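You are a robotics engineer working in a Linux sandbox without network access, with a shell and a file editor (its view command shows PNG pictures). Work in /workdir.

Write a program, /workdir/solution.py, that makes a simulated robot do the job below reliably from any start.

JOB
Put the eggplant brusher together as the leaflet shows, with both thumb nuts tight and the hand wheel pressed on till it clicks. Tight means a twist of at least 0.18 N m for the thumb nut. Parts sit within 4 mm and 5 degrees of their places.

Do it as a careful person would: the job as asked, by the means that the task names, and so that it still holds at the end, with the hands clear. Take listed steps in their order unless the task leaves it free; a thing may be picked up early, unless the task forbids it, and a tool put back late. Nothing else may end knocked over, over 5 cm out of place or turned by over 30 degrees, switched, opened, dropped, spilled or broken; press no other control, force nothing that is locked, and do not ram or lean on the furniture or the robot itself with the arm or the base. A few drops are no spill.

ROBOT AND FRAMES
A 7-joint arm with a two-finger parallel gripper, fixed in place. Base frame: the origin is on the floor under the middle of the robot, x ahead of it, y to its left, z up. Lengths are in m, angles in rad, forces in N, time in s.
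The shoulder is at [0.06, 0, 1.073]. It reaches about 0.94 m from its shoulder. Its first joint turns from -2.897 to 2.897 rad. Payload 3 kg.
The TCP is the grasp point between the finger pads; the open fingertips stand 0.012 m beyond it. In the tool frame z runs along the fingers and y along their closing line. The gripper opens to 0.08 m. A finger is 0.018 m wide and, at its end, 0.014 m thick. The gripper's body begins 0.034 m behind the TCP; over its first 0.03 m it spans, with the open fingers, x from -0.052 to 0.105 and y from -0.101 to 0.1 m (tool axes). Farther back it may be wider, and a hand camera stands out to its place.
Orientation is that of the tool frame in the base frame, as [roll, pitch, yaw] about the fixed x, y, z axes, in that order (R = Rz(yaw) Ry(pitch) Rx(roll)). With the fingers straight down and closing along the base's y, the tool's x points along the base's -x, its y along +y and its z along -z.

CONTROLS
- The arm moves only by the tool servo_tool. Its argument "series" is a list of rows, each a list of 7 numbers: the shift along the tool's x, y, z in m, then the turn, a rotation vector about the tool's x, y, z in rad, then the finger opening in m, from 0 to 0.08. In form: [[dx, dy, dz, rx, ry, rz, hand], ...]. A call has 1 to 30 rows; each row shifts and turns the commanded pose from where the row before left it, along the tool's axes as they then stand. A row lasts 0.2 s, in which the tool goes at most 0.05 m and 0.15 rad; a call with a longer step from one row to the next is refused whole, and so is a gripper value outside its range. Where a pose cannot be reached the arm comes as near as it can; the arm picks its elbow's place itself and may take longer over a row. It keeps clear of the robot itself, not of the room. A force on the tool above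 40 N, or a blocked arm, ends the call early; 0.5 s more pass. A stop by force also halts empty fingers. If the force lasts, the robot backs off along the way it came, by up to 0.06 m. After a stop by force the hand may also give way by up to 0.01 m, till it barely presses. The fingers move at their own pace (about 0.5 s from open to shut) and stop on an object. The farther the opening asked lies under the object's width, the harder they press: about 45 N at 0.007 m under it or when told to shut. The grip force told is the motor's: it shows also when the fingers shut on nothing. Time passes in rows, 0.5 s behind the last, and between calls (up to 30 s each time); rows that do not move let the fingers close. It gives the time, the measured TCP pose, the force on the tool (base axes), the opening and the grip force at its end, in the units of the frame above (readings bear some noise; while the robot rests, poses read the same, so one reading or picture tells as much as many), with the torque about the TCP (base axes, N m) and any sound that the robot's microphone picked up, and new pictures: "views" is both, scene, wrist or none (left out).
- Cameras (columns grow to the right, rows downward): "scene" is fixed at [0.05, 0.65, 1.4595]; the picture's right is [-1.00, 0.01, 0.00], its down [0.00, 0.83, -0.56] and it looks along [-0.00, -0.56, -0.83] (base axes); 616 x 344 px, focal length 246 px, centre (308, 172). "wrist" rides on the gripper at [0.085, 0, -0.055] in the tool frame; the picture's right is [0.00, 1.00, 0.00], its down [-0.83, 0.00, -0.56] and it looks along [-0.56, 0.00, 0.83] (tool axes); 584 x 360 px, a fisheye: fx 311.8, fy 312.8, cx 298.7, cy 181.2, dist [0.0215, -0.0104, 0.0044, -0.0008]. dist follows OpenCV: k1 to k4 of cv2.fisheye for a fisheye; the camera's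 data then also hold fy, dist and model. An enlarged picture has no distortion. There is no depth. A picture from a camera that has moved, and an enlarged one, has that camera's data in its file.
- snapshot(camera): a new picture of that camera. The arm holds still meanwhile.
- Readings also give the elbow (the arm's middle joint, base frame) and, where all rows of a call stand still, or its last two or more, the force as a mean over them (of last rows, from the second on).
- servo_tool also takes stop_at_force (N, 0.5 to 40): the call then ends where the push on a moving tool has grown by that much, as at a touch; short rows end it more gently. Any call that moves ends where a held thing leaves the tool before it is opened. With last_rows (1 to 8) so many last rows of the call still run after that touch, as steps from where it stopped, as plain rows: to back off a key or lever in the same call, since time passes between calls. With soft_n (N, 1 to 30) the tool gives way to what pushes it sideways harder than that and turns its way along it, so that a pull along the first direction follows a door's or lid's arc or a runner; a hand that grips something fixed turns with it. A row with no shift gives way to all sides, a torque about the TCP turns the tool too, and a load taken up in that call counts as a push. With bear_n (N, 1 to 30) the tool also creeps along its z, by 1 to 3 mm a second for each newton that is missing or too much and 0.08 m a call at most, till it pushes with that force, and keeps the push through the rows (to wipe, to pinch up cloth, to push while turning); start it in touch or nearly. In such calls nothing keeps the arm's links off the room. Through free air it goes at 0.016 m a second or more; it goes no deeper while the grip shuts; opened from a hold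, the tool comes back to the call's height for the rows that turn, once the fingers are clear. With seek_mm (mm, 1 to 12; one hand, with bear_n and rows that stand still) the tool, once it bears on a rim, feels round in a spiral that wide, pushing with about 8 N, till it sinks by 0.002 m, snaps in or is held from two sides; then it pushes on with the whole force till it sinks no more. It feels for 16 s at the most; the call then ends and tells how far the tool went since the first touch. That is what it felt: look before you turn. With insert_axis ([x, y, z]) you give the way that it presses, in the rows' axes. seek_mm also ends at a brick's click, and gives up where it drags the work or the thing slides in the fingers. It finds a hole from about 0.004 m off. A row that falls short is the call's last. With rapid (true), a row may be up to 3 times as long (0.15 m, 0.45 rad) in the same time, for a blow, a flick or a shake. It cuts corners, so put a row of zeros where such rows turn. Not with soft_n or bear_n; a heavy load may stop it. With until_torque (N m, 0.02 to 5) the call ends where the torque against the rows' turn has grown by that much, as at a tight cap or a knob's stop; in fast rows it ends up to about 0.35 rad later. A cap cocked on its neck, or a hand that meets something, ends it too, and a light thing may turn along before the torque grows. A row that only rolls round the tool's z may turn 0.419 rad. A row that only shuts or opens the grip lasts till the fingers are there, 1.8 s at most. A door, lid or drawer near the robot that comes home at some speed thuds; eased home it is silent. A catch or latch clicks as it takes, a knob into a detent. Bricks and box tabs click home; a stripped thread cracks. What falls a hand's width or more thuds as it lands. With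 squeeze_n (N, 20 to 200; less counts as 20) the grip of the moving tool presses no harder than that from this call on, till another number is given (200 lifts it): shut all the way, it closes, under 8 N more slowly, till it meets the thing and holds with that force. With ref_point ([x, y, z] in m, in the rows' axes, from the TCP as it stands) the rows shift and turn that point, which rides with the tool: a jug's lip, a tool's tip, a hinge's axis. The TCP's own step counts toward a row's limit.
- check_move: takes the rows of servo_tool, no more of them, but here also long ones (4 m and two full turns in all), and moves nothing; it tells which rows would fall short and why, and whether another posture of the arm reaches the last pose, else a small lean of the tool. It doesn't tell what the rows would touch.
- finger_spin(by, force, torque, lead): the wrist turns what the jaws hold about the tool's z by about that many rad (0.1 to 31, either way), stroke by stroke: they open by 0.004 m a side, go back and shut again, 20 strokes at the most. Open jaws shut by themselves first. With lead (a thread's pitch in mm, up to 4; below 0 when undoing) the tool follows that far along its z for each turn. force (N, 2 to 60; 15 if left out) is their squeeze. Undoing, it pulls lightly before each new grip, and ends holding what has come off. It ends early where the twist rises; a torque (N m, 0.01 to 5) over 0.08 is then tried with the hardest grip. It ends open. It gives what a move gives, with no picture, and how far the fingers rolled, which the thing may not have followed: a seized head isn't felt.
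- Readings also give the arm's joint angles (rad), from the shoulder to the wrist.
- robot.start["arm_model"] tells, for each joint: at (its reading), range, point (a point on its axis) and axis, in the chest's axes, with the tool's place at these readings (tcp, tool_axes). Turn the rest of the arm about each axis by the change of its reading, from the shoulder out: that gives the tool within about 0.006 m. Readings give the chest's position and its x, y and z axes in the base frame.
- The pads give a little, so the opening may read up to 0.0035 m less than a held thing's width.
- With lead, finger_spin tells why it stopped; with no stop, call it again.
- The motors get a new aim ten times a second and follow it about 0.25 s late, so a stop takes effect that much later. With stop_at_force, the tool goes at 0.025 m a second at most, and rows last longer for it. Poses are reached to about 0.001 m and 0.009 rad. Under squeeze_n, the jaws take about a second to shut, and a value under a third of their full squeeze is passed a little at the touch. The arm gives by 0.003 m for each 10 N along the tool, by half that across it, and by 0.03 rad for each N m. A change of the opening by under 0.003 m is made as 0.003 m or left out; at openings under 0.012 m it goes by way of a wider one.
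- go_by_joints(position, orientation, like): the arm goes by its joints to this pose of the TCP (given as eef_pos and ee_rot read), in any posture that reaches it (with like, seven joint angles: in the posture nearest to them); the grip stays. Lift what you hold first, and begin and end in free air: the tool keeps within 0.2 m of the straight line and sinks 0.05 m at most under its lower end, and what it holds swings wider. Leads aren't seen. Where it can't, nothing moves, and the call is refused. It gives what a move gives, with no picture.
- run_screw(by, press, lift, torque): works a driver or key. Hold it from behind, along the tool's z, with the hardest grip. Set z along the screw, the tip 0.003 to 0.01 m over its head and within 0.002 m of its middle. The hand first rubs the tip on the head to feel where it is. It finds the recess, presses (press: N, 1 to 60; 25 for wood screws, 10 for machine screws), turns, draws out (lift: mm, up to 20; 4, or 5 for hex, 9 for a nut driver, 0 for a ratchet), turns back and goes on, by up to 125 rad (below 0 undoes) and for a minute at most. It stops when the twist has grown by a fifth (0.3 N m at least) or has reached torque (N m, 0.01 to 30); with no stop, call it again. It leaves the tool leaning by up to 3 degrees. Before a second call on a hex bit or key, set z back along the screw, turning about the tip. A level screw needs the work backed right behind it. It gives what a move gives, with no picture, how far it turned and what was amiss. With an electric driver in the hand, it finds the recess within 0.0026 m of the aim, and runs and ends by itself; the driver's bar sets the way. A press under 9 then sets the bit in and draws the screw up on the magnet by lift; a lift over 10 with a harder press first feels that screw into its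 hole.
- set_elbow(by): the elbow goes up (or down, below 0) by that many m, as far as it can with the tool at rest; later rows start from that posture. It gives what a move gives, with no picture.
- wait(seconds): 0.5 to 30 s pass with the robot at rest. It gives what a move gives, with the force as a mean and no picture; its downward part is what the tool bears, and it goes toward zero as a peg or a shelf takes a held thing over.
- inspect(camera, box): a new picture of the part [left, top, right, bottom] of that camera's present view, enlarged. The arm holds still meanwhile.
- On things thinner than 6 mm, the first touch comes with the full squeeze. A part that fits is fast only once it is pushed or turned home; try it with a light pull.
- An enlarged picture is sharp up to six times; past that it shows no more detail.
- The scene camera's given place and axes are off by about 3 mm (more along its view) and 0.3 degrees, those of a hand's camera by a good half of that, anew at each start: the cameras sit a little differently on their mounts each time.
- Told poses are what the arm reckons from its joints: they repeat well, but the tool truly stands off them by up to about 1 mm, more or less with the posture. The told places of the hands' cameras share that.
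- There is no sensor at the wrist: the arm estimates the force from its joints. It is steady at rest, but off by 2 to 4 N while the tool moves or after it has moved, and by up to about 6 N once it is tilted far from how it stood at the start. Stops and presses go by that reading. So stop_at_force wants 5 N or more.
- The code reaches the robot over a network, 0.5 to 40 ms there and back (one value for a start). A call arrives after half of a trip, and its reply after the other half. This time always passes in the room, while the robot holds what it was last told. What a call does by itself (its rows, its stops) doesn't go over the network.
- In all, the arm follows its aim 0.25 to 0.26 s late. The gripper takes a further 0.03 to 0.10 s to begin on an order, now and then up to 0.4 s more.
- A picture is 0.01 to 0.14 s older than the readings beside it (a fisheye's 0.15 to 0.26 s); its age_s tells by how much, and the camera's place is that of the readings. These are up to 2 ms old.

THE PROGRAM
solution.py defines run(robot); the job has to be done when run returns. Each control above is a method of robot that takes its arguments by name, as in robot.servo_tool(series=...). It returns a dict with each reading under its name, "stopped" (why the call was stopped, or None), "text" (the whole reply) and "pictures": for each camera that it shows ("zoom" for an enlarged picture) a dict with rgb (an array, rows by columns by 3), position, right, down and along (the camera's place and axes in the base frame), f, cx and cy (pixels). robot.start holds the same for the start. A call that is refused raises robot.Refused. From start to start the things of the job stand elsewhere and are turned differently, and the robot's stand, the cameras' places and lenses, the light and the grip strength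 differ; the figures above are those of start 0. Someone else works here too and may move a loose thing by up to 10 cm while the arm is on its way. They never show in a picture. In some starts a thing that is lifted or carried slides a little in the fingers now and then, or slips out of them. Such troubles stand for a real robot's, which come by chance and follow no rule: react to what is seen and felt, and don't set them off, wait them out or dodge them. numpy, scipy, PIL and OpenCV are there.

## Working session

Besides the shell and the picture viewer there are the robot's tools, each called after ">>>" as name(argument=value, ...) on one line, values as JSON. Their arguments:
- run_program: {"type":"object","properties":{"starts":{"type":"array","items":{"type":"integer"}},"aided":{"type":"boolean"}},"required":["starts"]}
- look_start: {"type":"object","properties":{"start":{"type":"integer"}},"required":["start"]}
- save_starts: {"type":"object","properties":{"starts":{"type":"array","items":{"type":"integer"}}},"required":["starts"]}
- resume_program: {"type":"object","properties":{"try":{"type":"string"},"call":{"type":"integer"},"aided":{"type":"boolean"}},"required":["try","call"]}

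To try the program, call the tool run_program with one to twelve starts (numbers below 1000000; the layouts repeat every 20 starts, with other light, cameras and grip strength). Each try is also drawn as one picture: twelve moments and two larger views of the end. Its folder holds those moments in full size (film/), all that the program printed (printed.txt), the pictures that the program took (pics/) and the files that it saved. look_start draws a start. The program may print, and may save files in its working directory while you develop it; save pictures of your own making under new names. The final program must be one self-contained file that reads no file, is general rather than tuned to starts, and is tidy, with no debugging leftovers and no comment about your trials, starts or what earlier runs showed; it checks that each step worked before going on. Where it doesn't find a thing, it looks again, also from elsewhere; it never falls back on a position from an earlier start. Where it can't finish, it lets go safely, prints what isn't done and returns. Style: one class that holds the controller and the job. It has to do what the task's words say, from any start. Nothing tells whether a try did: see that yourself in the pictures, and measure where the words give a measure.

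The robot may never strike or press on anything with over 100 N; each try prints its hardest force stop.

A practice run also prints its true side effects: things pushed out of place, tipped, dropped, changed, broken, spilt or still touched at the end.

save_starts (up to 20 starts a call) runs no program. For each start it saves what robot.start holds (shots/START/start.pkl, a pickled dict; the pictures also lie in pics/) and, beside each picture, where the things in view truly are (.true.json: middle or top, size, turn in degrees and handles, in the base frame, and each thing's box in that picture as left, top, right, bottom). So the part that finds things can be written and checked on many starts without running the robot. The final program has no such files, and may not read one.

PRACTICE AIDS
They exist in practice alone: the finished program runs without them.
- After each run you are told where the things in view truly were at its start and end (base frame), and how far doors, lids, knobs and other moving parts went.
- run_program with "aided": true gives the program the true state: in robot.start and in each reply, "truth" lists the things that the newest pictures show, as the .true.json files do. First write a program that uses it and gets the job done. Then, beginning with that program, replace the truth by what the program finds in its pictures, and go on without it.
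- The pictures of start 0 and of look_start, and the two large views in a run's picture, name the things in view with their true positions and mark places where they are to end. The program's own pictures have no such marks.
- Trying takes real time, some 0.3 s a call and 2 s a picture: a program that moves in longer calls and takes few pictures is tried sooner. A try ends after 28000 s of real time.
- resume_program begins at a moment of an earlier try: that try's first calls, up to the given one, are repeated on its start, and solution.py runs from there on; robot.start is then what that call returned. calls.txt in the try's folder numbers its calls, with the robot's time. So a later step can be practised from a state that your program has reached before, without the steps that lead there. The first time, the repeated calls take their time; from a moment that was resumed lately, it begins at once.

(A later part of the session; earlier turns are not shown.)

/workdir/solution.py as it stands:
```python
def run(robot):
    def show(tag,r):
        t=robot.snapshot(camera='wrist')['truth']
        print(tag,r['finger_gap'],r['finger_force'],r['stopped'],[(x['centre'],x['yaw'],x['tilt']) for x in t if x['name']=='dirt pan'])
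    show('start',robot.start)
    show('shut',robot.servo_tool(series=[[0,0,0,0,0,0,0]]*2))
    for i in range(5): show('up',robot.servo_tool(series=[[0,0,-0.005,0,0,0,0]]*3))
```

```bash
cd /workdir && cat mk.sh && wc -l dev/*.py && cat dev/a_geometry.py dev/b_parts.py
```

```text
#!/bin/sh
cd /workdir; cat dev/a_geometry.py dev/b_parts.py dev/c_vision.py dev/d_job.py > dev/src.py
if [ "$1" = final ]; then cp dev/src.py solution.py; else cat dev/src.py dev/hook.py $1 > solution.py; fi
python3 -m py_compile solution.py
   153 dev/a_geometry.py
   167 dev/b_parts.py
    87 dev/base.py
   345 dev/c_vision.py
   615 dev/d_job.py
    23 dev/e1.py
    21 dev/e2.py
    80 dev/feas.py
    28 dev/geo.py
    74 dev/hook.py
    13 dev/lay.py
    14 dev/m1.py
    10 dev/m2.py
    13 dev/m3.py
    26 dev/m4.py
    22 dev/m5.py
    12 dev/m6.py
    33 dev/m7.py
    18 dev/mont.py
    15 dev/off.py
    13 dev/plot.py
    21 dev/sheet.py
    12 dev/show.py
  1280 dev/src.py
    26 dev/t1.py
    14 dev/t2.py
    18 dev/t3.py
   115 dev/vis.py
  3268 total
"""Assembles the eggplant brusher: pan, brushes, keepers, thumb nuts, hand wheel, splash guard.

Every thing is found by its colour and outline in the hand camera's pictures and then measured by
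fitting its edges. Grips are chosen against a block model of the hand and of what stands around.
Drawings of the parts are in mm and degrees; all else is in m and rad.
"""
from itertools import product
from types import SimpleNamespace as Bag

import cv2
import numpy as np
from scipy.spatial.transform import Rotation

MM = 1e-3
UP = np.array([0.0, 0.0, 1.0])
DOWN = np.diag([-1.0, 1.0, -1.0])  # the tool's axes with the fingers straight down
inv = np.linalg.inv
norm = np.linalg.norm


# ---------------------------------------------------------------- geometry

def turn(vector):
    return Rotation.from_rotvec(vector).as_matrix()


def turn_vector(R):
    return Rotation.from_matrix(R).as_rotvec()


def angles(x=0, y=0, z=0):
    """A turn in degrees about x, then y, then z."""
    return Rotation.from_euler("xyz", [x, y, z], degrees=True).as_matrix()


def pose(point=(0, 0, 0), R=np.eye(3)):
    T = np.eye(4)
    T[:3, :3], T[:3, 3] = R, point
    return T


def drawn(x, y, z, R=np.eye(3)):
    """A pose given in mm."""
    return pose(np.array([x, y, z]) * MM, R)


def shifted(T, by):
    T = T.copy()
    T[..., :3, 3] += by
    return T


def apply(T, points):
    return np.asarray(points) @ T[:3, :3].T + T[:3, 3]


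def unit(v):
    return v / np.maximum(norm(v, axis=-1, keepdims=True), 1e-12)


def lean(T):
    """By how many degrees the fingers of a tool pose are off plumb."""
    return np.degrees(np.arccos(np.clip(-T[..., 2, 2], -1, 1)))


def prism(outline, z0, z1, R=np.eye(3)):
    """A convex solid; each edge holds its two ends and the normals of its two faces."""
    n = len(outline)
    low, high = (np.c_[np.array(outline, float), np.full(n, z)] * MM @ R.T for z in (z0, z1))
    following = np.roll(np.arange(n), -1)
    up = np.tile(R[:, 2], (n, 1))
    side = unit(np.cross(low[following] - low, up))
    normals = np.vstack([side, -up[:1], up[:1]])
    edges = np.concatenate([np.stack([low, low[following], side, -up], 1),
                            np.stack([high, high[following], side, up], 1),
                            np.stack([low[following], high[following], side, side[following]], 1)])
    return Bag(corners=np.vstack([low, high]), normals=normals, edges=edges,
               offsets=(normals * np.vstack([low, low[:1], high[:1]])).sum(1))


def box(x0, x1, y0, y1, z0, z1):
    (x0, x1), (y0, y1) = sorted((x0, x1)), sorted((y0, y1))
    return prism([(x0, y0), (x1, y0), (x1, y1), (x0, y1)], z0, z1)


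def cylinder(radius, z0, z1, R=np.eye(3), centre=(0, 0), sides=24):
    a = np.arange(sides) * 2 * np.pi / sides
    return prism(np.c_[np.cos(a), np.sin(a)] * radius + centre, z0, z1, R)


def hole(radius, z, facing, R=np.eye(3)):
    """The edges of a hole's rim in a face that looks along +z or -z."""
    edges = cylinder(radius, z - 1, z, R, sides=16).edges[16:32]
    edges[:, 2], edges[:, 3] = 0, R[:, 2] * facing
    return edges


def blocks(rows):
    """Boxes for collision and sight tests, from rows of x, y and z ranges."""
    spans = np.array(rows, float).reshape(-1, 3, 2) * MM
    return Bag(centres=spans.mean(2), halves=np.abs(spans[..., 1] - spans[..., 0]) / 2,
               axes=np.tile(np.eye(3), (len(spans), 1, 1)))


def gather(items):
    """One set of blocks from (blocks, pose) pairs."""
    return Bag(centres=np.vstack([apply(T, b.centres) for b, T in items]),
               halves=np.vstack([b.halves for b, _ in items]),
               axes=np.concatenate([T[:3, :3] @ b.axes for b, T in items]))


def block_corners(b):
    signs = np.array(list(product((-1, 1), repeat=3)))
    return b.centres[:, None] + (signs * b.halves[:, None]) @ b.axes.transpose(0, 2, 1)


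def clearance(poses, body, around):
    """For each pose of a body its distance from the blocks around, up to 0.03; below 0 it overlaps."""
    R = np.einsum("nji,mjk->nmki", poses[:, :3, :3], around.axes)
    offset = np.einsum("nji,nmj->nmi", poses[:, :3, :3], around.centres - poses[:, None, :3, 3])
    between = offset[:, :, None] - body.centres
    spread = np.abs(R)
    gaps = np.maximum(
        (np.abs(between) - body.halves - np.einsum("nmki,mk->nmi", spread, around.halves)[:, :, None]).max(3),
        (np.abs(between @ R.swapaxes(2, 3)) - body.halves @ spread.swapaxes(2, 3) - around.halves[:, None]).max(3))
    n, m, k = np.nonzero(gaps < 0.01)
    edgewise = unit(np.cross(np.eye(3)[None, :, None], R[n, m][:, None]).reshape(-1, 9, 3))
    more = (np.abs(edgewise @ between[n, m, k][..., None]) - np.abs(edgewise) @ body.halves[k][..., None]
            - np.abs(edgewise @ R[n, m].swapaxes(1, 2)) @ around.halves[m][..., None])[..., 0]
    gaps[n, m, k] = np.maximum(gaps[n, m, k], np.where(norm(edgewise, axis=2) > 0.5, more, -1).max(1))
    return np.minimum(gaps.min((1, 2)), 0.03)


def behind_blocks(around, points, eye):
    """Which points the blocks hide from the eye."""
    start = np.einsum("nmi,mij->nmj", points[:, None] - around.centres, around.axes)
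    way = np.einsum("ni,mij->nmj", eye - points, around.axes)
    way[np.abs(way) < 1e-9] = 1e-9
    slack = np.sign(way) * np.maximum(around.halves - 0.3 * MM, 0.1 * MM)
    enter, leave = ((-slack - start) / way).max(2), ((slack - start) / way).min(2)
    return (np.minimum(leave, 0.95) > np.maximum(enter, 0.005)).any(1)


def behind_solids(solids, points, eye):
    """Which points the convex solids hide from the eye."""
    hidden = np.zeros(len(points), bool)
    for solid in solids:
        way = (eye - points) @ solid.normals.T
        way[np.abs(way) < 1e-9] = 1e-9
        t = (solid.offsets - 0.15 * MM - points @ solid.normals.T) / way
        hidden |= np.where(way > 0, t, 1).min(1) > np.maximum(np.where(way < 0, t, 0).max(1), 0)
    return hidden


# ---------------------------------------------------------------- the hand and the parts

def fingers(opening):
    half = opening / MM / 2
    return [row for s in (1, -1) for row in ((-9, 9, s * half, s * (half + 14), -10, 11),
                                             (-10, 10, s * (half + 4), s * (half + 21), -20, -10),
                                             (-11, 11, s * (half + 8), s * (half + 27), -36, -20))]


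def hand(opening):
    return blocks(fingers(opening) + [(-20, 20, -102, 102, -115, -35), (-53, -20, -17, 17, -90, -45),
                                      (20, 75, -7, 7, -105, -68), (72, 111, -16, 16, -92, -48),
                                      (-50, 50, -50, 50, -260, -95)])


def grips(width, points, headings, rolls=(0,), base=np.eye(3)):
    """Grips on a part: at each (x, y, z, cost), closing along each heading, swung round the closing line."""
    swings = [0, 8, -8] + [s * a for a in range(15, 180, 15) for s in (1, -1)] + [180]
    turns = [(base @ angles(z=h) @ angles(x=r) @ angles(y=s) @ DOWN, abs(r))
             for h, r, s in product(headings, rolls, swings)]
    return [(drawn(x, y, z, R), cost + extra, width * MM) for (x, y, z, cost), (R, extra) in product(points, turns)]


def part(colour, painted, bulk, spacing, steel=(), holes=(), rests=(np.eye(3),), yaws=180, axis=None, twin=None,
         holds=(), crisp_from=-99):
    """A kind of thing: its solids (painted in its colour, or bare steel), its blocks and its edge points.

    rests: the ways it can lie, best first. axis: 0 or 2 if it is round about its x or z.
    twin: the turn that makes it look almost the same. holds: its grips.
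    crisp_from: the height under which its edges are too rounded to measure by.
    """
    solids = list(painted) + list(steel)
    samples, bare = [], []
    for owner, edges in [(s, s.edges) for s in solids] + [(None, h) for h in holes]:
        for a, b, first, second in edges:
            n = max(1, int(norm(b - a) / (spacing * MM)))
            points = a + (np.arange(n)[:, None] + 0.5) / n * (b - a)
            points = points[points[:, 2] > crisp_from * MM]
            for other in solids:
                if owner is not None and other is not owner:
                    points = points[(other.offsets - points @ other.normals.T).min(1) < -0.4 * MM]
            samples += [(p, unit(b - a), first, second) for p in points]
            bare += [any(owner is s for s in steel)] * len(points)
    points, tangents, first, second = np.array(samples).transpose(1, 0, 2)
    corners = np.vstack([s.corners for s in solids])
    low, high = corners.min(0), corners.max(0)
    return Bag(colour=colour, solids=solids, painted=painted, blocks=blocks(bulk), corners=corners,
               middle=(low + high) / 2, size=(high - low).max(), height=(high - low)[2],
               rests=rests, yaws=yaws, axis=axis, twin=twin, points=points, tangents=tangents, bare=np.array(bare),
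               first=first, second=second, sharp=(first * second).sum(1) < 0.7,
               grips=np.array([g[0] for g in holds]), costs=np.array([g[1] for g in holds], float),
               widths=np.array([g[2] for g in holds]))


def frame_part():
    solids, bulk = [box(-96, 96, -70, 70, 0, 10)], [(-96, 96, -70, 70, 0, 10)]
    for s in (1, -1):
        solids += [box(s * 78, s * 96, -70, 55.5, 10, 55), box(s * 78, s * 96, 55.5, 70, 10, 30),
                   box(s * 84, s * 96, 55.5, 64.5, 30, 74), box(s * 78, s * 96, 64.5, 70, 30, 74)]
        solids += [box(s * 78, s * 96, a, b, 55, 74) for a, b in ((-70, -35.7), (-22.3, 22.3), (35.7, 55.5))]
        solids += [box(s * 93, s * 96, y - 6.7, y + 6.7, 55, 74) for y in (-29, 29) if (s, y) != (1, -29)]
        bulk += [(s * 78, s * 96, -70, 70, 0, 74), (s * 84, s * 90, -3, 3, 74, 102), (-50, 50, s * 46, s * 50, 10, 15)]
    studs = [cylinder(3, 74, 102, centre=(x, 0), sides=12) for x in (87, -87)]
    return part("green", solids, bulk, 3, steel=studs, twin=pose(R=angles(z=180)), crisp_from=1)


def pan_part():
    outline = [(70, -41), (70, 41), (66.5, 44.5), (-66.5, 44.5), (-70, 41), (-70, -41), (-66.5, -44.5), (66.5, -44.5)]
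    bulk = [(-70.5, 70.5, -44.5, 44.5, 0, 1)]
    holds = []
    for s in (1, -1):
        bulk += [(-70.5, 70.5, s * 43.5, s * 44.5, 0, 22), (s * 69.5, s * 70.5, -44.5, 44.5, 0, 22)]
        holds += grips(1, [(x, s * 44, z, abs(x) / 2 + z - 17) for x in (0, 15, -15, 30, -30, 45, -45)
                           for z in (17, 20)], (0, 180))
        holds += grips(1, [(s * 70, y, 19, 25 + abs(y) / 2) for y in (0, 20, -20)], (90, 270))
    return part("white", [prism(outline, 0, 22)], bulk, 2, holds=holds, crisp_from=21.5)


def brush_part(colour, end):
    driven = end > 107
    steel = [cylinder(5, -92, end, ALONG_X, sides=16)] + [cylinder(8, 97.5, 107.5, ALONG_X, sides=16)] * driven
    bulk = [(-72, 72, -y, y, -z, z) for y, z in ((20.7, 6), (18.5, 12), (12, 18.5), (6, 20.7))]
    points = [(x, 0, z, abs(x) / 2 + z - 3) for x in (0, 15, -15, 30, -30, 45, -45) for z in (3, 6)]
    holds = [g for roll in (0, 10, -10, 20, -20, 30, -30) for g in grips(
        41, [(*angles(x=roll) @ p[:3], p[3]) for p in points], (0, 180), base=angles(x=roll))]
    return part(colour, [cylinder(20.7, -72, 72, ALONG_X)], bulk + [(-92, end, -5, 5, -5, 5)], 3, steel=steel,
                axis=0, twin=pose(R=angles(z=180)) if driven else None, holds=holds)


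def keeper_part():
    bulk = [(-9, 9, -45, 45, 8, 20), (-5, 5, 24.2, 33.8, 0, 8), (-5, 5, -33.8, -24.2, 0, 8)]
    along = (0, 6, -6, 14, -14, 22, -22, 30, -30, 38, -38)
    holds = grips(18, [(0, y, z, abs(y) + 2 * abs(z - 16)) for y in along for z in (10, 16, 19)], (90, 270))
    holds += grips(12, [(x, y, 14, 20) for x in (5, -5) for y in (0, 10, -10)], (0, 180), base=angles(x=90))
    return part("dark", [box(*row) for row in bulk], bulk, 1.5, yaws=360, holes=[hole(4, 20, 1), hole(4, 8, -1)],
                rests=(np.eye(3), angles(x=90), angles(y=90), angles(y=180)),
                twin=drawn(0, 0, 28, angles(y=180)), holds=holds)


def nut_part():
    bulk = [(-13.3, 13.3, -6, 6, 4, 16), (-6, 6, -13.3, 13.3, 4, 16), (-10, 10, -10, 10, 4, 16), (-7, 7, -7, 7, 0, 4)]
    holds = grips(26.5, [(0, 0, 14.5, 0), (0, 0, 17.5, 8), (0, 0, 7, 20)], range(0, 360, 10))
    return part("yellow", [cylinder(13.3, 4, 16), cylinder(8, 0, 4)], bulk, 1.5, yaws=360, axis=2, holds=holds,
                rests=(np.eye(3), angles(y=90), angles(y=180), angles(y=45)),
                holes=[hole(3.3, 16, 1), hole(3.3, 0, -1)], twin=drawn(0, 0, 20, angles(y=180)))


def wheel_part():
    bulk = [(0, 19, -y, y, -z, z) for y, z in ((27, 9), (23.5, 16), (16, 23.5), (9, 27))]
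    holds = [g for roll in range(0, 360, 15) for g in grips(
        53.5, [(x, *(angles(x=roll) @ (0, 0, 2))[1:], abs(x - 9)) for x in (9, 14, 4)], (0, 180), base=angles(x=roll))]
    return part("red", [cylinder(26.8, 0, 16, ALONG_X, sides=32), cylinder(24, 16, 19, ALONG_X, sides=32)], bulk, 2,
                rests=(np.eye(3), angles(y=-90), angles(y=90)), yaws=360, holes=[hole(5.1, 0, -1, ALONG_X)],
                axis=0, twin=drawn(19, 0, 0, angles(z=180)), holds=holds)


def guard_part():
    bulk = [(-83, 83, -2.5, 2.5, 0, 85)]
    points = [(x, 0, z, abs(x) / 2 + z - 72) for x in (0, 20, -20, 40, -40, 60, -60, 72, -72) for z in (72, 79)]
    return part("orange", [box(*bulk[0])], bulk, 3, rests=(np.eye(3), angles(x=90)), holds=grips(5, points, (0, 180)))


def plain_part(colour, bulk):
    return part(colour, [box(*bulk[0])], bulk, 5)


ALONG_X = np.array([[0.0, 0, 1], [1, 0, 0], [0, 1, 0]])
PARTS = {
    "frame": frame_part(),
    "guard": guard_part(),
    "wheel": wheel_part(),
    "drive brush": brush_part("yellow", 122.5),
    "short brush": brush_part("white", 92),
    "pan": pan_part(),
    "keeper": keeper_part(),
    "nut": nut_part(),
    "board": plain_part("wood", [(-165, 165, -47, 47, 0, 8), (-15, 95, 23, 39, 0, 24), (115, 145, -28, 20, 0, 18)]),
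    "packet": plain_part("print", [(-26, 26, -40, 40, 0, 18)]),
}
LEAFLET = plain_part("paper", [(-215, 215, 0, 6, 0, 315)])
ROLLER_REST = plain_part("rest", [(-75, 75, -58, 58, 0, 13)])



def seat(name, kind, point, turns, depth, way=(0, 0, -1)):
    """A place on the frame: the poses that a part may take there, and the way and depth by which it goes in."""
    return Bag(name=name, kind=PARTS[kind], poses=np.array([drawn(*point, R) for R in turns]),
               depth=depth * MM, way=np.array(way, float))


EITHER_WAY = [angles(z=0), angles(z=180)]
ROLLED = [angles(x=a) for a in range(-40, 41, 10)]
SEATS = [
    seat("dirt pan", "pan", (0, 0, 10), EITHER_WAY, 6),
    seat("drive brush", "drive brush", (0, -29, 60), ROLLED, 19),
    seat("short brush", "short brush", (0, 29, 60), [a @ b for a, b in product(EITHER_WAY, ROLLED)], 19),
    seat("right keeper", "keeper", (87, 0, 66), EITHER_WAY, 28),
    seat("left keeper", "keeper", (-87, 0, 66), EITHER_WAY, 28),
    seat("right thumb nut", "nut", (87, 0, 86), [angles(z=a) for a in range(0, 360, 30)], 16),
    seat("left thumb nut", "nut", (-87, 0, 86), [angles(z=a) for a in range(0, 360, 30)], 16),
    seat("hand wheel", "wheel", (107.5, -29, 60), [angles(x=a) for a in range(0, 360, 15)], 15, way=(-1, 0, 0)),
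    seat("splash guard", "guard", (0, 60, 30), EITHER_WAY, 44),
]
KIT = ["frame", "guard", "board", "wheel", "drive brush", "short brush", "pan", "keeper", "keeper", "nut", "nut",
       "packet", "packet"]
```

```bash
cd /workdir && cat dev/c_vision.py
```

```text
# ---------------------------------------------------------------- vision

def white_balance(rgb):
    """Channel gains that give the blue bench its standard colour; None if too little of it shows."""
    pixels = cv2.blur(rgb, (5, 5))[::3, ::3].reshape(-1, 3).astype(np.float32) + 1
    bright = pixels[pixels.min(1) >= np.percentile(pixels.min(1), 80)]
    r, g, b = (pixels / np.median(bright, 0)).T
    blue = (b > 1.2 * r) & (b < 1.9 * r) & (g > 1.08 * r) & (b > g) & (b > 0.25)
    return np.float32([0.375, 0.46, 0.53]) / np.median(pixels[blue], 0) if blue.mean() > 0.03 else None


def colour_masks(rgb, gains):
    balanced = cv2.GaussianBlur(rgb.astype(np.float32), (0, 0), 1.0) * gains
    h, s, v = cv2.split(cv2.cvtColor(balanced, cv2.COLOR_RGB2HSV))
    printed = np.uint8(((h > 85) & (h < 130) | (h > 245) & (h < 310)) & (s > 0.25))
    cv2.drawContours(printed, cv2.findContours(printed, cv2.RETR_EXTERNAL, cv2.CHAIN_APPROX_SIMPLE)[0], -1, 1, -1)
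    return {
        "green": (h > 130) & (h < 180) & (s > 0.25),
        "yellow": (h > 37) & (h < 85) & ((s > 0.42) | (s > 0.2) & (v > 0.85)),
        "orange": (h > 20) & (h < 37) & (s > 0.6),
        "red": ((h < 12) | (h > 340)) & (s > 0.3) | (h < 20) & (s > 0.55),
        "wood": (h > 15) & (h < 42) & (s > 0.22) & (s < 0.62),
        "dark": (v < 0.42) & (s < 0.17) | (v < 0.25) & (s < 0.25) | (v < 0.15) & (s < 0.45),
        "white": (s < 0.17) & (v > 0.25),
        "bench": (h > 185) & (h < 230) & (s > 0.18) & (v > 0.22),
        "print": printed > 0,
    }


def make_view(picture, gains, mount, near):
    """A pinhole picture with its camera; mount corrects the camera's told pose, near are the hand's blocks."""
    axes = np.array([picture["right"], picture["down"], picture["along"]]).T
    told = pose(picture["position"], turn(turn_vector(axes)))
    rgb = picture["rgb"]
    return Bag(told=told, T=told @ mount, f=picture["f"], centre=np.array([picture["cx"], picture["cy"]]) - 0.5,
               rgb=rgb, tone=cv2.GaussianBlur(np.sqrt(rgb.astype(np.float32) + 4), (0, 0), 0.8),
               masks=colour_masks(rgb, gains), shape=rgb.shape[:2], near=near, field=np.ones(rgb.shape[:2], bool))


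def project(view, points):
    q = (points - view.T[:3, 3]) @ view.T[:3, :3]
    return view.centre + view.f * q[..., :2] / np.maximum(q[..., 2:], 5 * MM)


def on_level(view, pixels, height):
    """Where the rays of the pixels meet a level plane."""
    flat = (np.asarray(pixels) - view.centre) / view.f
    rays = np.concatenate([flat, np.ones_like(flat[..., :1])], -1) @ view.T[:3, :3].T
    return view.T[:3, 3] + rays * (height - view.T[2, 3]) / np.minimum(rays[..., 2:], -0.05)


def in_picture(view, pixels, margin=0):
    return ((pixels >= margin) & (pixels <= np.array(view.shape[::-1]) - 1 - margin)).all(-1)


def pixels_per_m(view, point):
    return view.f / max((point - view.T[:3, 3]) @ view.T[:3, 2], 0.03)


def has_colour(views, colour, points):
    """Which points show the colour in one of the views."""
    found = np.zeros(points.shape[:-1], bool)
    for view in views:
        pixels = project(view, points)
        inside = in_picture(view, pixels)
        u, v = np.round(pixels[inside]).astype(int).T
        found[inside] |= view.masks[colour][v, u]
    return found


def paint(shape, outlines):
    """A mask of the convex hulls of some sets of pixels."""
    mask = np.zeros(shape, np.uint8)
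    for pixels in outlines:
        cv2.fillConvexPoly(mask, cv2.convexHull(np.int32(np.clip(pixels, -4000, 4000) * 8)), 1, shift=3)
    return mask > 0


def outlines(view, kind, T):
    return [project(view, apply(T, solid.corners)) for solid in kind.painted]


def evidence(view, kind, others, floor):
    """Where a view shows the kind's colour and no other thing claims it, and where it plainly doesn't."""
    corners = block_corners(gather([(view.near, np.eye(4))] + [(t.kind.blocks, t.T) for t in others]))
    ahead = ((corners - view.T[:3, 3]) @ view.T[:3, 2]).min(1) > 5 * MM
    covered = paint(view.shape, project(view, corners[ahead & (corners[..., 2].max(1) > floor)]))
    claimed = [o for t in others if t.kind.colour == kind.colour for o in outlines(view, t.kind, t.T)]
    own = view.masks[kind.colour] & ~paint(view.shape, claimed + list(project(view, block_corners(view.near))))
    return own, ~own & ~covered


def stamp(view, kind, T, scale):
    """The outline of a thing, filled, and a band round it, at a scale of the picture; with their corner pixel."""
    pixels = [(o + 0.5) * scale - 0.5 for o in outlines(view, kind, T)]
    band = max(2, int(round(4 * MM * scale * pixels_per_m(view, T[:3, 3]))))
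    corner = np.floor(np.vstack(pixels).min(0)).astype(int) - band - 1
    size = np.minimum(np.ceil(np.vstack(pixels).max(0)).astype(int) + band + 2 - corner, 400)
    inside = paint(tuple(size[::-1]), [p - corner for p in pixels]).astype(np.float32)
    rim = cv2.dilate(inside, np.ones((2 * band + 1,) * 2, np.uint8)) - inside
    return inside / max(inside.sum(), 1), rim / max(rim.sum(), 1), corner


def shrink(view, kind, others, level):
    """The evidence of a view, scaled down to what the kind's size calls for."""
    across = kind.size * pixels_per_m(view, on_level(view, view.centre, level))
    side = int(np.clip((45 + 150 * kind.size) / across, 0.1, 1) * view.shape[1])
    scale = side / view.shape[1]
    size = (side, int(round(view.shape[0] * scale)))
    own, lacking = (cv2.resize(m.astype(np.float32), size, interpolation=cv2.INTER_AREA)
                    for m in evidence(view, kind, others, level + 10 * MM))
    return Bag(view=view, scale=scale, own=own, lacking=lacking, whole=np.ones_like(own))


def window(image, corner, shape):
    return cv2.warpAffine(image, np.float32([[1, 0, -corner[0]], [0, 1, -corner[1]]]), shape[::-1],
                          flags=cv2.INTER_NEAREST)


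def agreement(maps, kind, T):
    """How well the colour fills the thing's outline and stops there (up to 1), and how much of it shows."""
    total = seen = 0.0
    for m in maps:
        if (apply(T, kind.middle) - m.view.T[:3, 3]) @ m.view.T[:3, 2] < 0.03:
            continue
        inside, rim, corner = stamp(m.view, kind, T, m.scale)
        own, lacking = window(m.own, corner, inside.shape), window(m.lacking, corner, inside.shape)
        shown = ((own + lacking) * inside).sum()
        spill = (own * rim).sum() / max((window(m.whole, corner, rim.shape) * rim).sum(), 0.05)
        total += ((own - lacking) * inside).sum() - shown * spill
        seen += shown
    return total / max(seen, 0.7), seen


def resting(kind, R, point, level):
    """The pose of a thing that lies on a level with its middle over a point."""
    T = pose((0, 0, 0), R)
    return shifted(T, [*(point - R @ kind.middle)[:2], level - apply(T, kind.corners)[:, 2].min()])


def best_overlap(m, kind, R, point, level, radius):
    """Slides the outline of a thing that lies turned by R over a view, round a point; the best (score, pose)."""
    T = resting(kind, R, point, level)
    reach = int(radius * pixels_per_m(m.view, point) * m.scale) + 2
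    inside, rim, corner = stamp(m.view, kind, T, m.scale)
    own, lacking = (window(image, corner - reach, tuple(np.add(inside.shape, 2 * reach))) for image in (m.own, m.lacking))
    score = cv2.matchTemplate(own - lacking, inside, cv2.TM_CCORR) - cv2.matchTemplate(own, rim, cv2.TM_CCORR)
    _, value, _, at = cv2.minMaxLoc(score)
    middle = apply(T, kind.middle)
    pixel = project(m.view, middle) + (np.array(at) - reach) / m.scale
    return value + favour(kind, T), shifted(T, on_level(m.view, pixel, middle[2]) - middle)


def likely_poses(m, kind, point, level):
    """Distinct poses round a point whose outlines suit a view."""
    found = sorted((best_overlap(m, kind, angles(z=yaw) @ rest, point, level, kind.size / 2) for rest in kind.rests
                    for yaw in range(0, 1 if kind.axis is not None and abs(rest[2, kind.axis]) > 0.9 else kind.yaws, 18)),
                   key=lambda f: -f[0])
    chosen = []
    for value, T in found:
        if len(chosen) < 8 and value > max(found[0][0] - 0.25, 0) and all(attitude_gap(kind, T, c) > 40 for c in chosen):
            chosen.append(max((best_overlap(m, kind, angles(z=yaw) @ T[:3, :3], apply(T, kind.middle), level, kind.size / 10)
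                               for yaw in (-8, -4, 0, 4, 8)), key=lambda f: f[0])[1])
    return chosen


def favour(kind, T):
    """A thing most likely lies its usual way."""
    return 0.05 * (T[2, 2] > 0.95 or kind.axis == 0 and abs(T[2, 0]) < 0.2)


def attitude_gap(kind, A, B):
    """The angle in degrees between two poses of a thing; a round thing's own spin doesn't count."""
    if kind.axis is None:
        return np.degrees(norm(turn_vector(A[:3, :3].T @ B[:3, :3])))
    return np.degrees(np.arccos(np.clip(A[:3, kind.axis] @ B[:3, kind.axis], -1, 1)))


def visible_edges(view, kind, T, around):
    eye = apply(inv(T), view.T[:3, 3])
    toward = unit(eye - kind.points)
    a, b = (toward * kind.first).sum(1), (toward * kind.second).sum(1)
    points = apply(T, kind.points)
    index = np.flatnonzero(np.where(kind.sharp, np.maximum(a, b) > 0.02, a * b < 0)
                           & in_picture(view, project(view, points), 4))
    index = index[~behind_solids(kind.solids, kind.points[index], eye)]
    return index[~behind_blocks(gather([(view.near, np.eye(4))] + around), points[index], view.T[:3, 3])]


def match_edges(view, kind, T, index, reach):
    """For edge points of the model: the offset in pixels to the edge in the picture, its worth and its slope."""
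    points = apply(T, kind.points[index])
    pixels = project(view, points)
    along = unit(project(view, points + kind.tangents[index] @ T[:3, :3].T * MM) - pixels)
    across = np.c_[-along[:, 1], along[:, 0]]
    steps = np.arange(-int(reach) - 4, int(reach) + 5)
    line = np.float32(pixels[:, None] + steps[:, None] * across[:, None])
    tones = sum(cv2.remap(view.tone, line + np.float32(side * along[:, None]), None, cv2.INTER_LINEAR,
                          borderMode=cv2.BORDER_REPLICATE) for side in (-1.5, 0, 1.5)) / 3
    own = cv2.remap(view.masks[kind.colour].view(np.uint8), line, None, cv2.INTER_NEAREST)
    slope = norm(tones[:, 2:] - tones[:, :-2], axis=2)
    before, here, after = slope[:, :-2], slope[:, 1:-1], slope[:, 2:]
    worth = np.where(cv2.dilate(own, np.ones((1, 7), np.uint8))[:, 2:-2] | kind.bare[index, None], 1.0, 0.3)
    peaks = ((here >= before) & (here > after)) * worth * np.minimum(here, 1.5)
    peaks *= np.exp(-0.5 * (steps[2:-2] / reach) ** 2)
    best = np.arange(len(points)), peaks.argmax(1)
    before, here, after = before[best], here[best], after[best]
    offset = steps[2:-2][best[1]] + np.clip(0.5 * (before - after) / np.minimum(before - 2 * here + after, -1e-6), -0.5, 0.5)
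    q = (points - view.T[:3, 3]) @ view.T[:3, :3]
    gradient = (np.c_[across, -(across * q[:, :2]).sum(1) / q[:, 2]] * view.f / q[:, 2:]) @ view.T[:3, :3].T
    return points, offset, (peaks[best] > 0) * worth[best] * np.clip((here - 0.15) / 0.5, 0, 1), gradient


def fit_edges(views, kind, T, pivot, spread, around, reaches=(5, 3.5, 2.5, 1.5, 1, 0.6, 0.4), mount=None):
    """Moves a pose till the model's edges lie on those of the views; gives it with the share that do.

    spread: how far it may plausibly shift (mm) along and turn (degrees) about the axes of pivot.
    reaches: how far (mm) to look for an edge in each round. With a mount, that is fitted too, in place.
    """
    sigma = np.r_[np.array(spread[:3]) * MM, np.radians(spread[3:]), [] if mount is None else [3 * MM] * 3 + [0.004] * 3]
    x, local, quality = np.zeros(len(sigma)), inv(pivot) @ T, 0.0
    for count, reach in enumerate(reaches):
        if count % 3 == 0:
            shown = [(v, i) for v in views for i in [visible_edges(v, kind, T, around)] if len(i) > 5]
        if not shown:
            break
        rows = []
        for view, index in shown:
            pixels = float(np.clip(reach * MM * pixels_per_m(view, T[:3, 3]), 2, 30))
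            points, offset, worth, g = match_edges(view, kind, T, index, pixels)
            A, C = pivot[:3, :3], view.T[:3, :3]
            rows.append(np.c_[offset, worth, np.full(len(g), pixels), g @ A,
                              np.cross(points - apply(pivot, x[:3]), g) @ A,
                              -g @ C, -np.cross(points - view.T[:3, 3], g) @ C])
        rows = np.vstack(rows)
        offset, worth, pixels, J = rows[:, 0], rows[:, 1], rows[:, 2], rows[:, 3:3 + len(x)]
        step = np.zeros(len(x))
        for share in (1, 2, 3, 3):
            w = worth / (1 + ((offset - J @ step) * share / pixels) ** 2) ** 2 / 4
            step = np.linalg.solve(J.T @ (J * w[:, None]) + np.diag(sigma ** -2), J.T @ (w * offset) - x / sigma ** 2)
        x += step
        T = pivot @ pose(x[:3], turn(x[3:6])) @ local
        quality = float(np.mean(worth * (np.abs(offset - J @ step) < np.maximum(pixels * 0.75, 1.2))))
        if mount is not None:
            mount[:] = mount @ pose(step[6:9], turn(step[9:]))
            for view in views:
                view.T = view.told @ mount
    return unspun(kind, T, pivot @ local), quality


def unspun(kind, T, like):
    """A round thing's pose without the spin about its own axis that it has against another pose."""
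    if kind.axis is None:
        return T
    old, new = like[:3, kind.axis], T[:3, kind.axis]
    return pose(T[:3, 3], turn(unit(np.cross(old, new)) * np.radians(attitude_gap(kind, like, T))) @ like[:3, :3])


def edge_support(views, kind, T, around):
    """Edges of the model that the views show, less those that they lack."""
    total = 0.0
    for view in views:
        index = visible_edges(view, kind, T, around)
        if len(index):
            reach = max(2.0, 0.8 * MM * pixels_per_m(view, T[:3, 3]))
            _, offset, worth, _ = match_edges(view, kind, T, index, reach)
            total += (worth * (np.abs(offset) < reach) - 0.4).sum()
    return total


def measure(views, maps, kind, T, others, spread):
    """Fits a lying thing near a pose; the score joins the agreement of its outline and of its edges."""
    around = [(t.kind.blocks, t.T) for t in others]
    T, quality = fit_edges(views, kind, T, pose(apply(T, kind.middle)), spread, around)
    filled, seen = agreement(maps, kind, T)
    return Bag(T=T, score=(filled + quality) / 2 + favour(kind, T), filled=filled, quality=quality, seen=seen,
               denied=seen > 0.3 and (filled * max(0.7 / seen, 1) < 0.2 or quality < 0.3))


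def colour_patches(m, kind, level):
    """Where a view shows most of the kind's colour on the bench, as (amount, map, point)."""
    width = max(3, int(0.6 * kind.size * m.scale * pixels_per_m(m.view, on_level(m.view, m.view.centre, level))))
    own = m.own * cv2.resize(np.float32(m.view.field), m.own.shape[::-1])
    amount = cv2.blur(own, (width, width), borderType=cv2.BORDER_CONSTANT)
    for _ in range(3):
        _, value, _, at = cv2.minMaxLoc(amount)
        cv2.circle(amount, at, int(1.3 * width), 0, -1)
        if value > 0.04:
            yield value, m, on_level(m.view, np.array(at) / m.scale, level + kind.height / 2)


def detect(views, kind, others, level, spread, heights=(0,), near=None):
    """Searches the views for a thing of a kind, anywhere or near a point; the best find, if any."""
    maps = [shrink(v, kind, others, level) for v in views]
    patches = sorted((p for m in maps for p in colour_patches(m, kind, level)), key=lambda p: -p[0])
    tried, starts = [], []
    for _, m, point in patches:
        if near is not None and norm((point - near)[:2]) > 0.03 + kind.size / 2:
            continue
        if len(tried) == 6 or sum(norm(point - p) < kind.size / 2 for p in tried) > 1:
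            continue
        tried.append(point)
        for T in likely_poses(m, kind, point, level):
            u, v = np.clip(project(m.view, apply(T, kind.middle)), 0, np.array(m.view.shape[::-1]) - 1).astype(int)
            if not m.view.field[v, u]:
                continue
            ray = m.view.T[:3, 3] - apply(T, kind.middle)
            starts.append(max(((agreement(maps, kind, S)[0] + favour(kind, S) - 0.5 * abs(h), S) for h in heights
                               for S in [shifted(T, ray * h / ray[2])]), key=lambda s: s[0]))
    starts.sort(key=lambda s: -s[0])
    finds = [measure(views, maps, kind, T, others, spread)
             for value, T in starts[:6] if value > max(starts[0][0] - 0.2, 0.1)]
    if not finds:
        return None
    best = max(finds, key=lambda f: f.score)
    if kind.twin is not None:
        around = [(t.kind.blocks, t.T) for t in others]
        if edge_support(views, kind, best.T @ kind.twin, around) > edge_support(views, kind, best.T, around):
            best = measure(views, maps, kind, best.T @ kind.twin, others, spread)
    return best


def bench_outline(views, level):
    """The convex outline of the blue bench top, as far as the views show it."""
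    points = []
    for view in views:
        v, u = np.nonzero(cv2.erode(np.uint8(view.masks["bench"]), np.ones((7, 7), np.uint8))[::2, ::2])
        points.append(on_level(view, np.c_[u, v] * 2.0, level)[:, :2])
    return cv2.convexHull(np.float32(np.vstack(points)))[:, 0]


def find_leaflet(views, centre, back):
    """The pose of the leaflet's lower edge: a white strip with bench before it, behind the centre."""
    best = 0, None
    for skew in np.arange(-12, 12.1, 1.5):
        R = angles(z=skew) @ np.c_[np.cross(back, UP), back, UP]
        x, y = np.meshgrid(np.arange(-0.5, 0.5, 0.005), np.arange(0.05, 0.4, 0.002))
        points = centre + np.dstack([x, y, 0 * x]) @ R.T
        edge = has_colour(views, "bench", points)[:-3] & has_colour(views, "white", points)[3:]
        _, value, _, (i, j) = cv2.minMaxLoc(cv2.blur(np.float32(edge), (85, 3), borderType=cv2.BORDER_CONSTANT))
        if value > best[0]:
            best = value, pose(points[j + 2, i], R)
    return best[1] if best[0] > 0.25 else None
```

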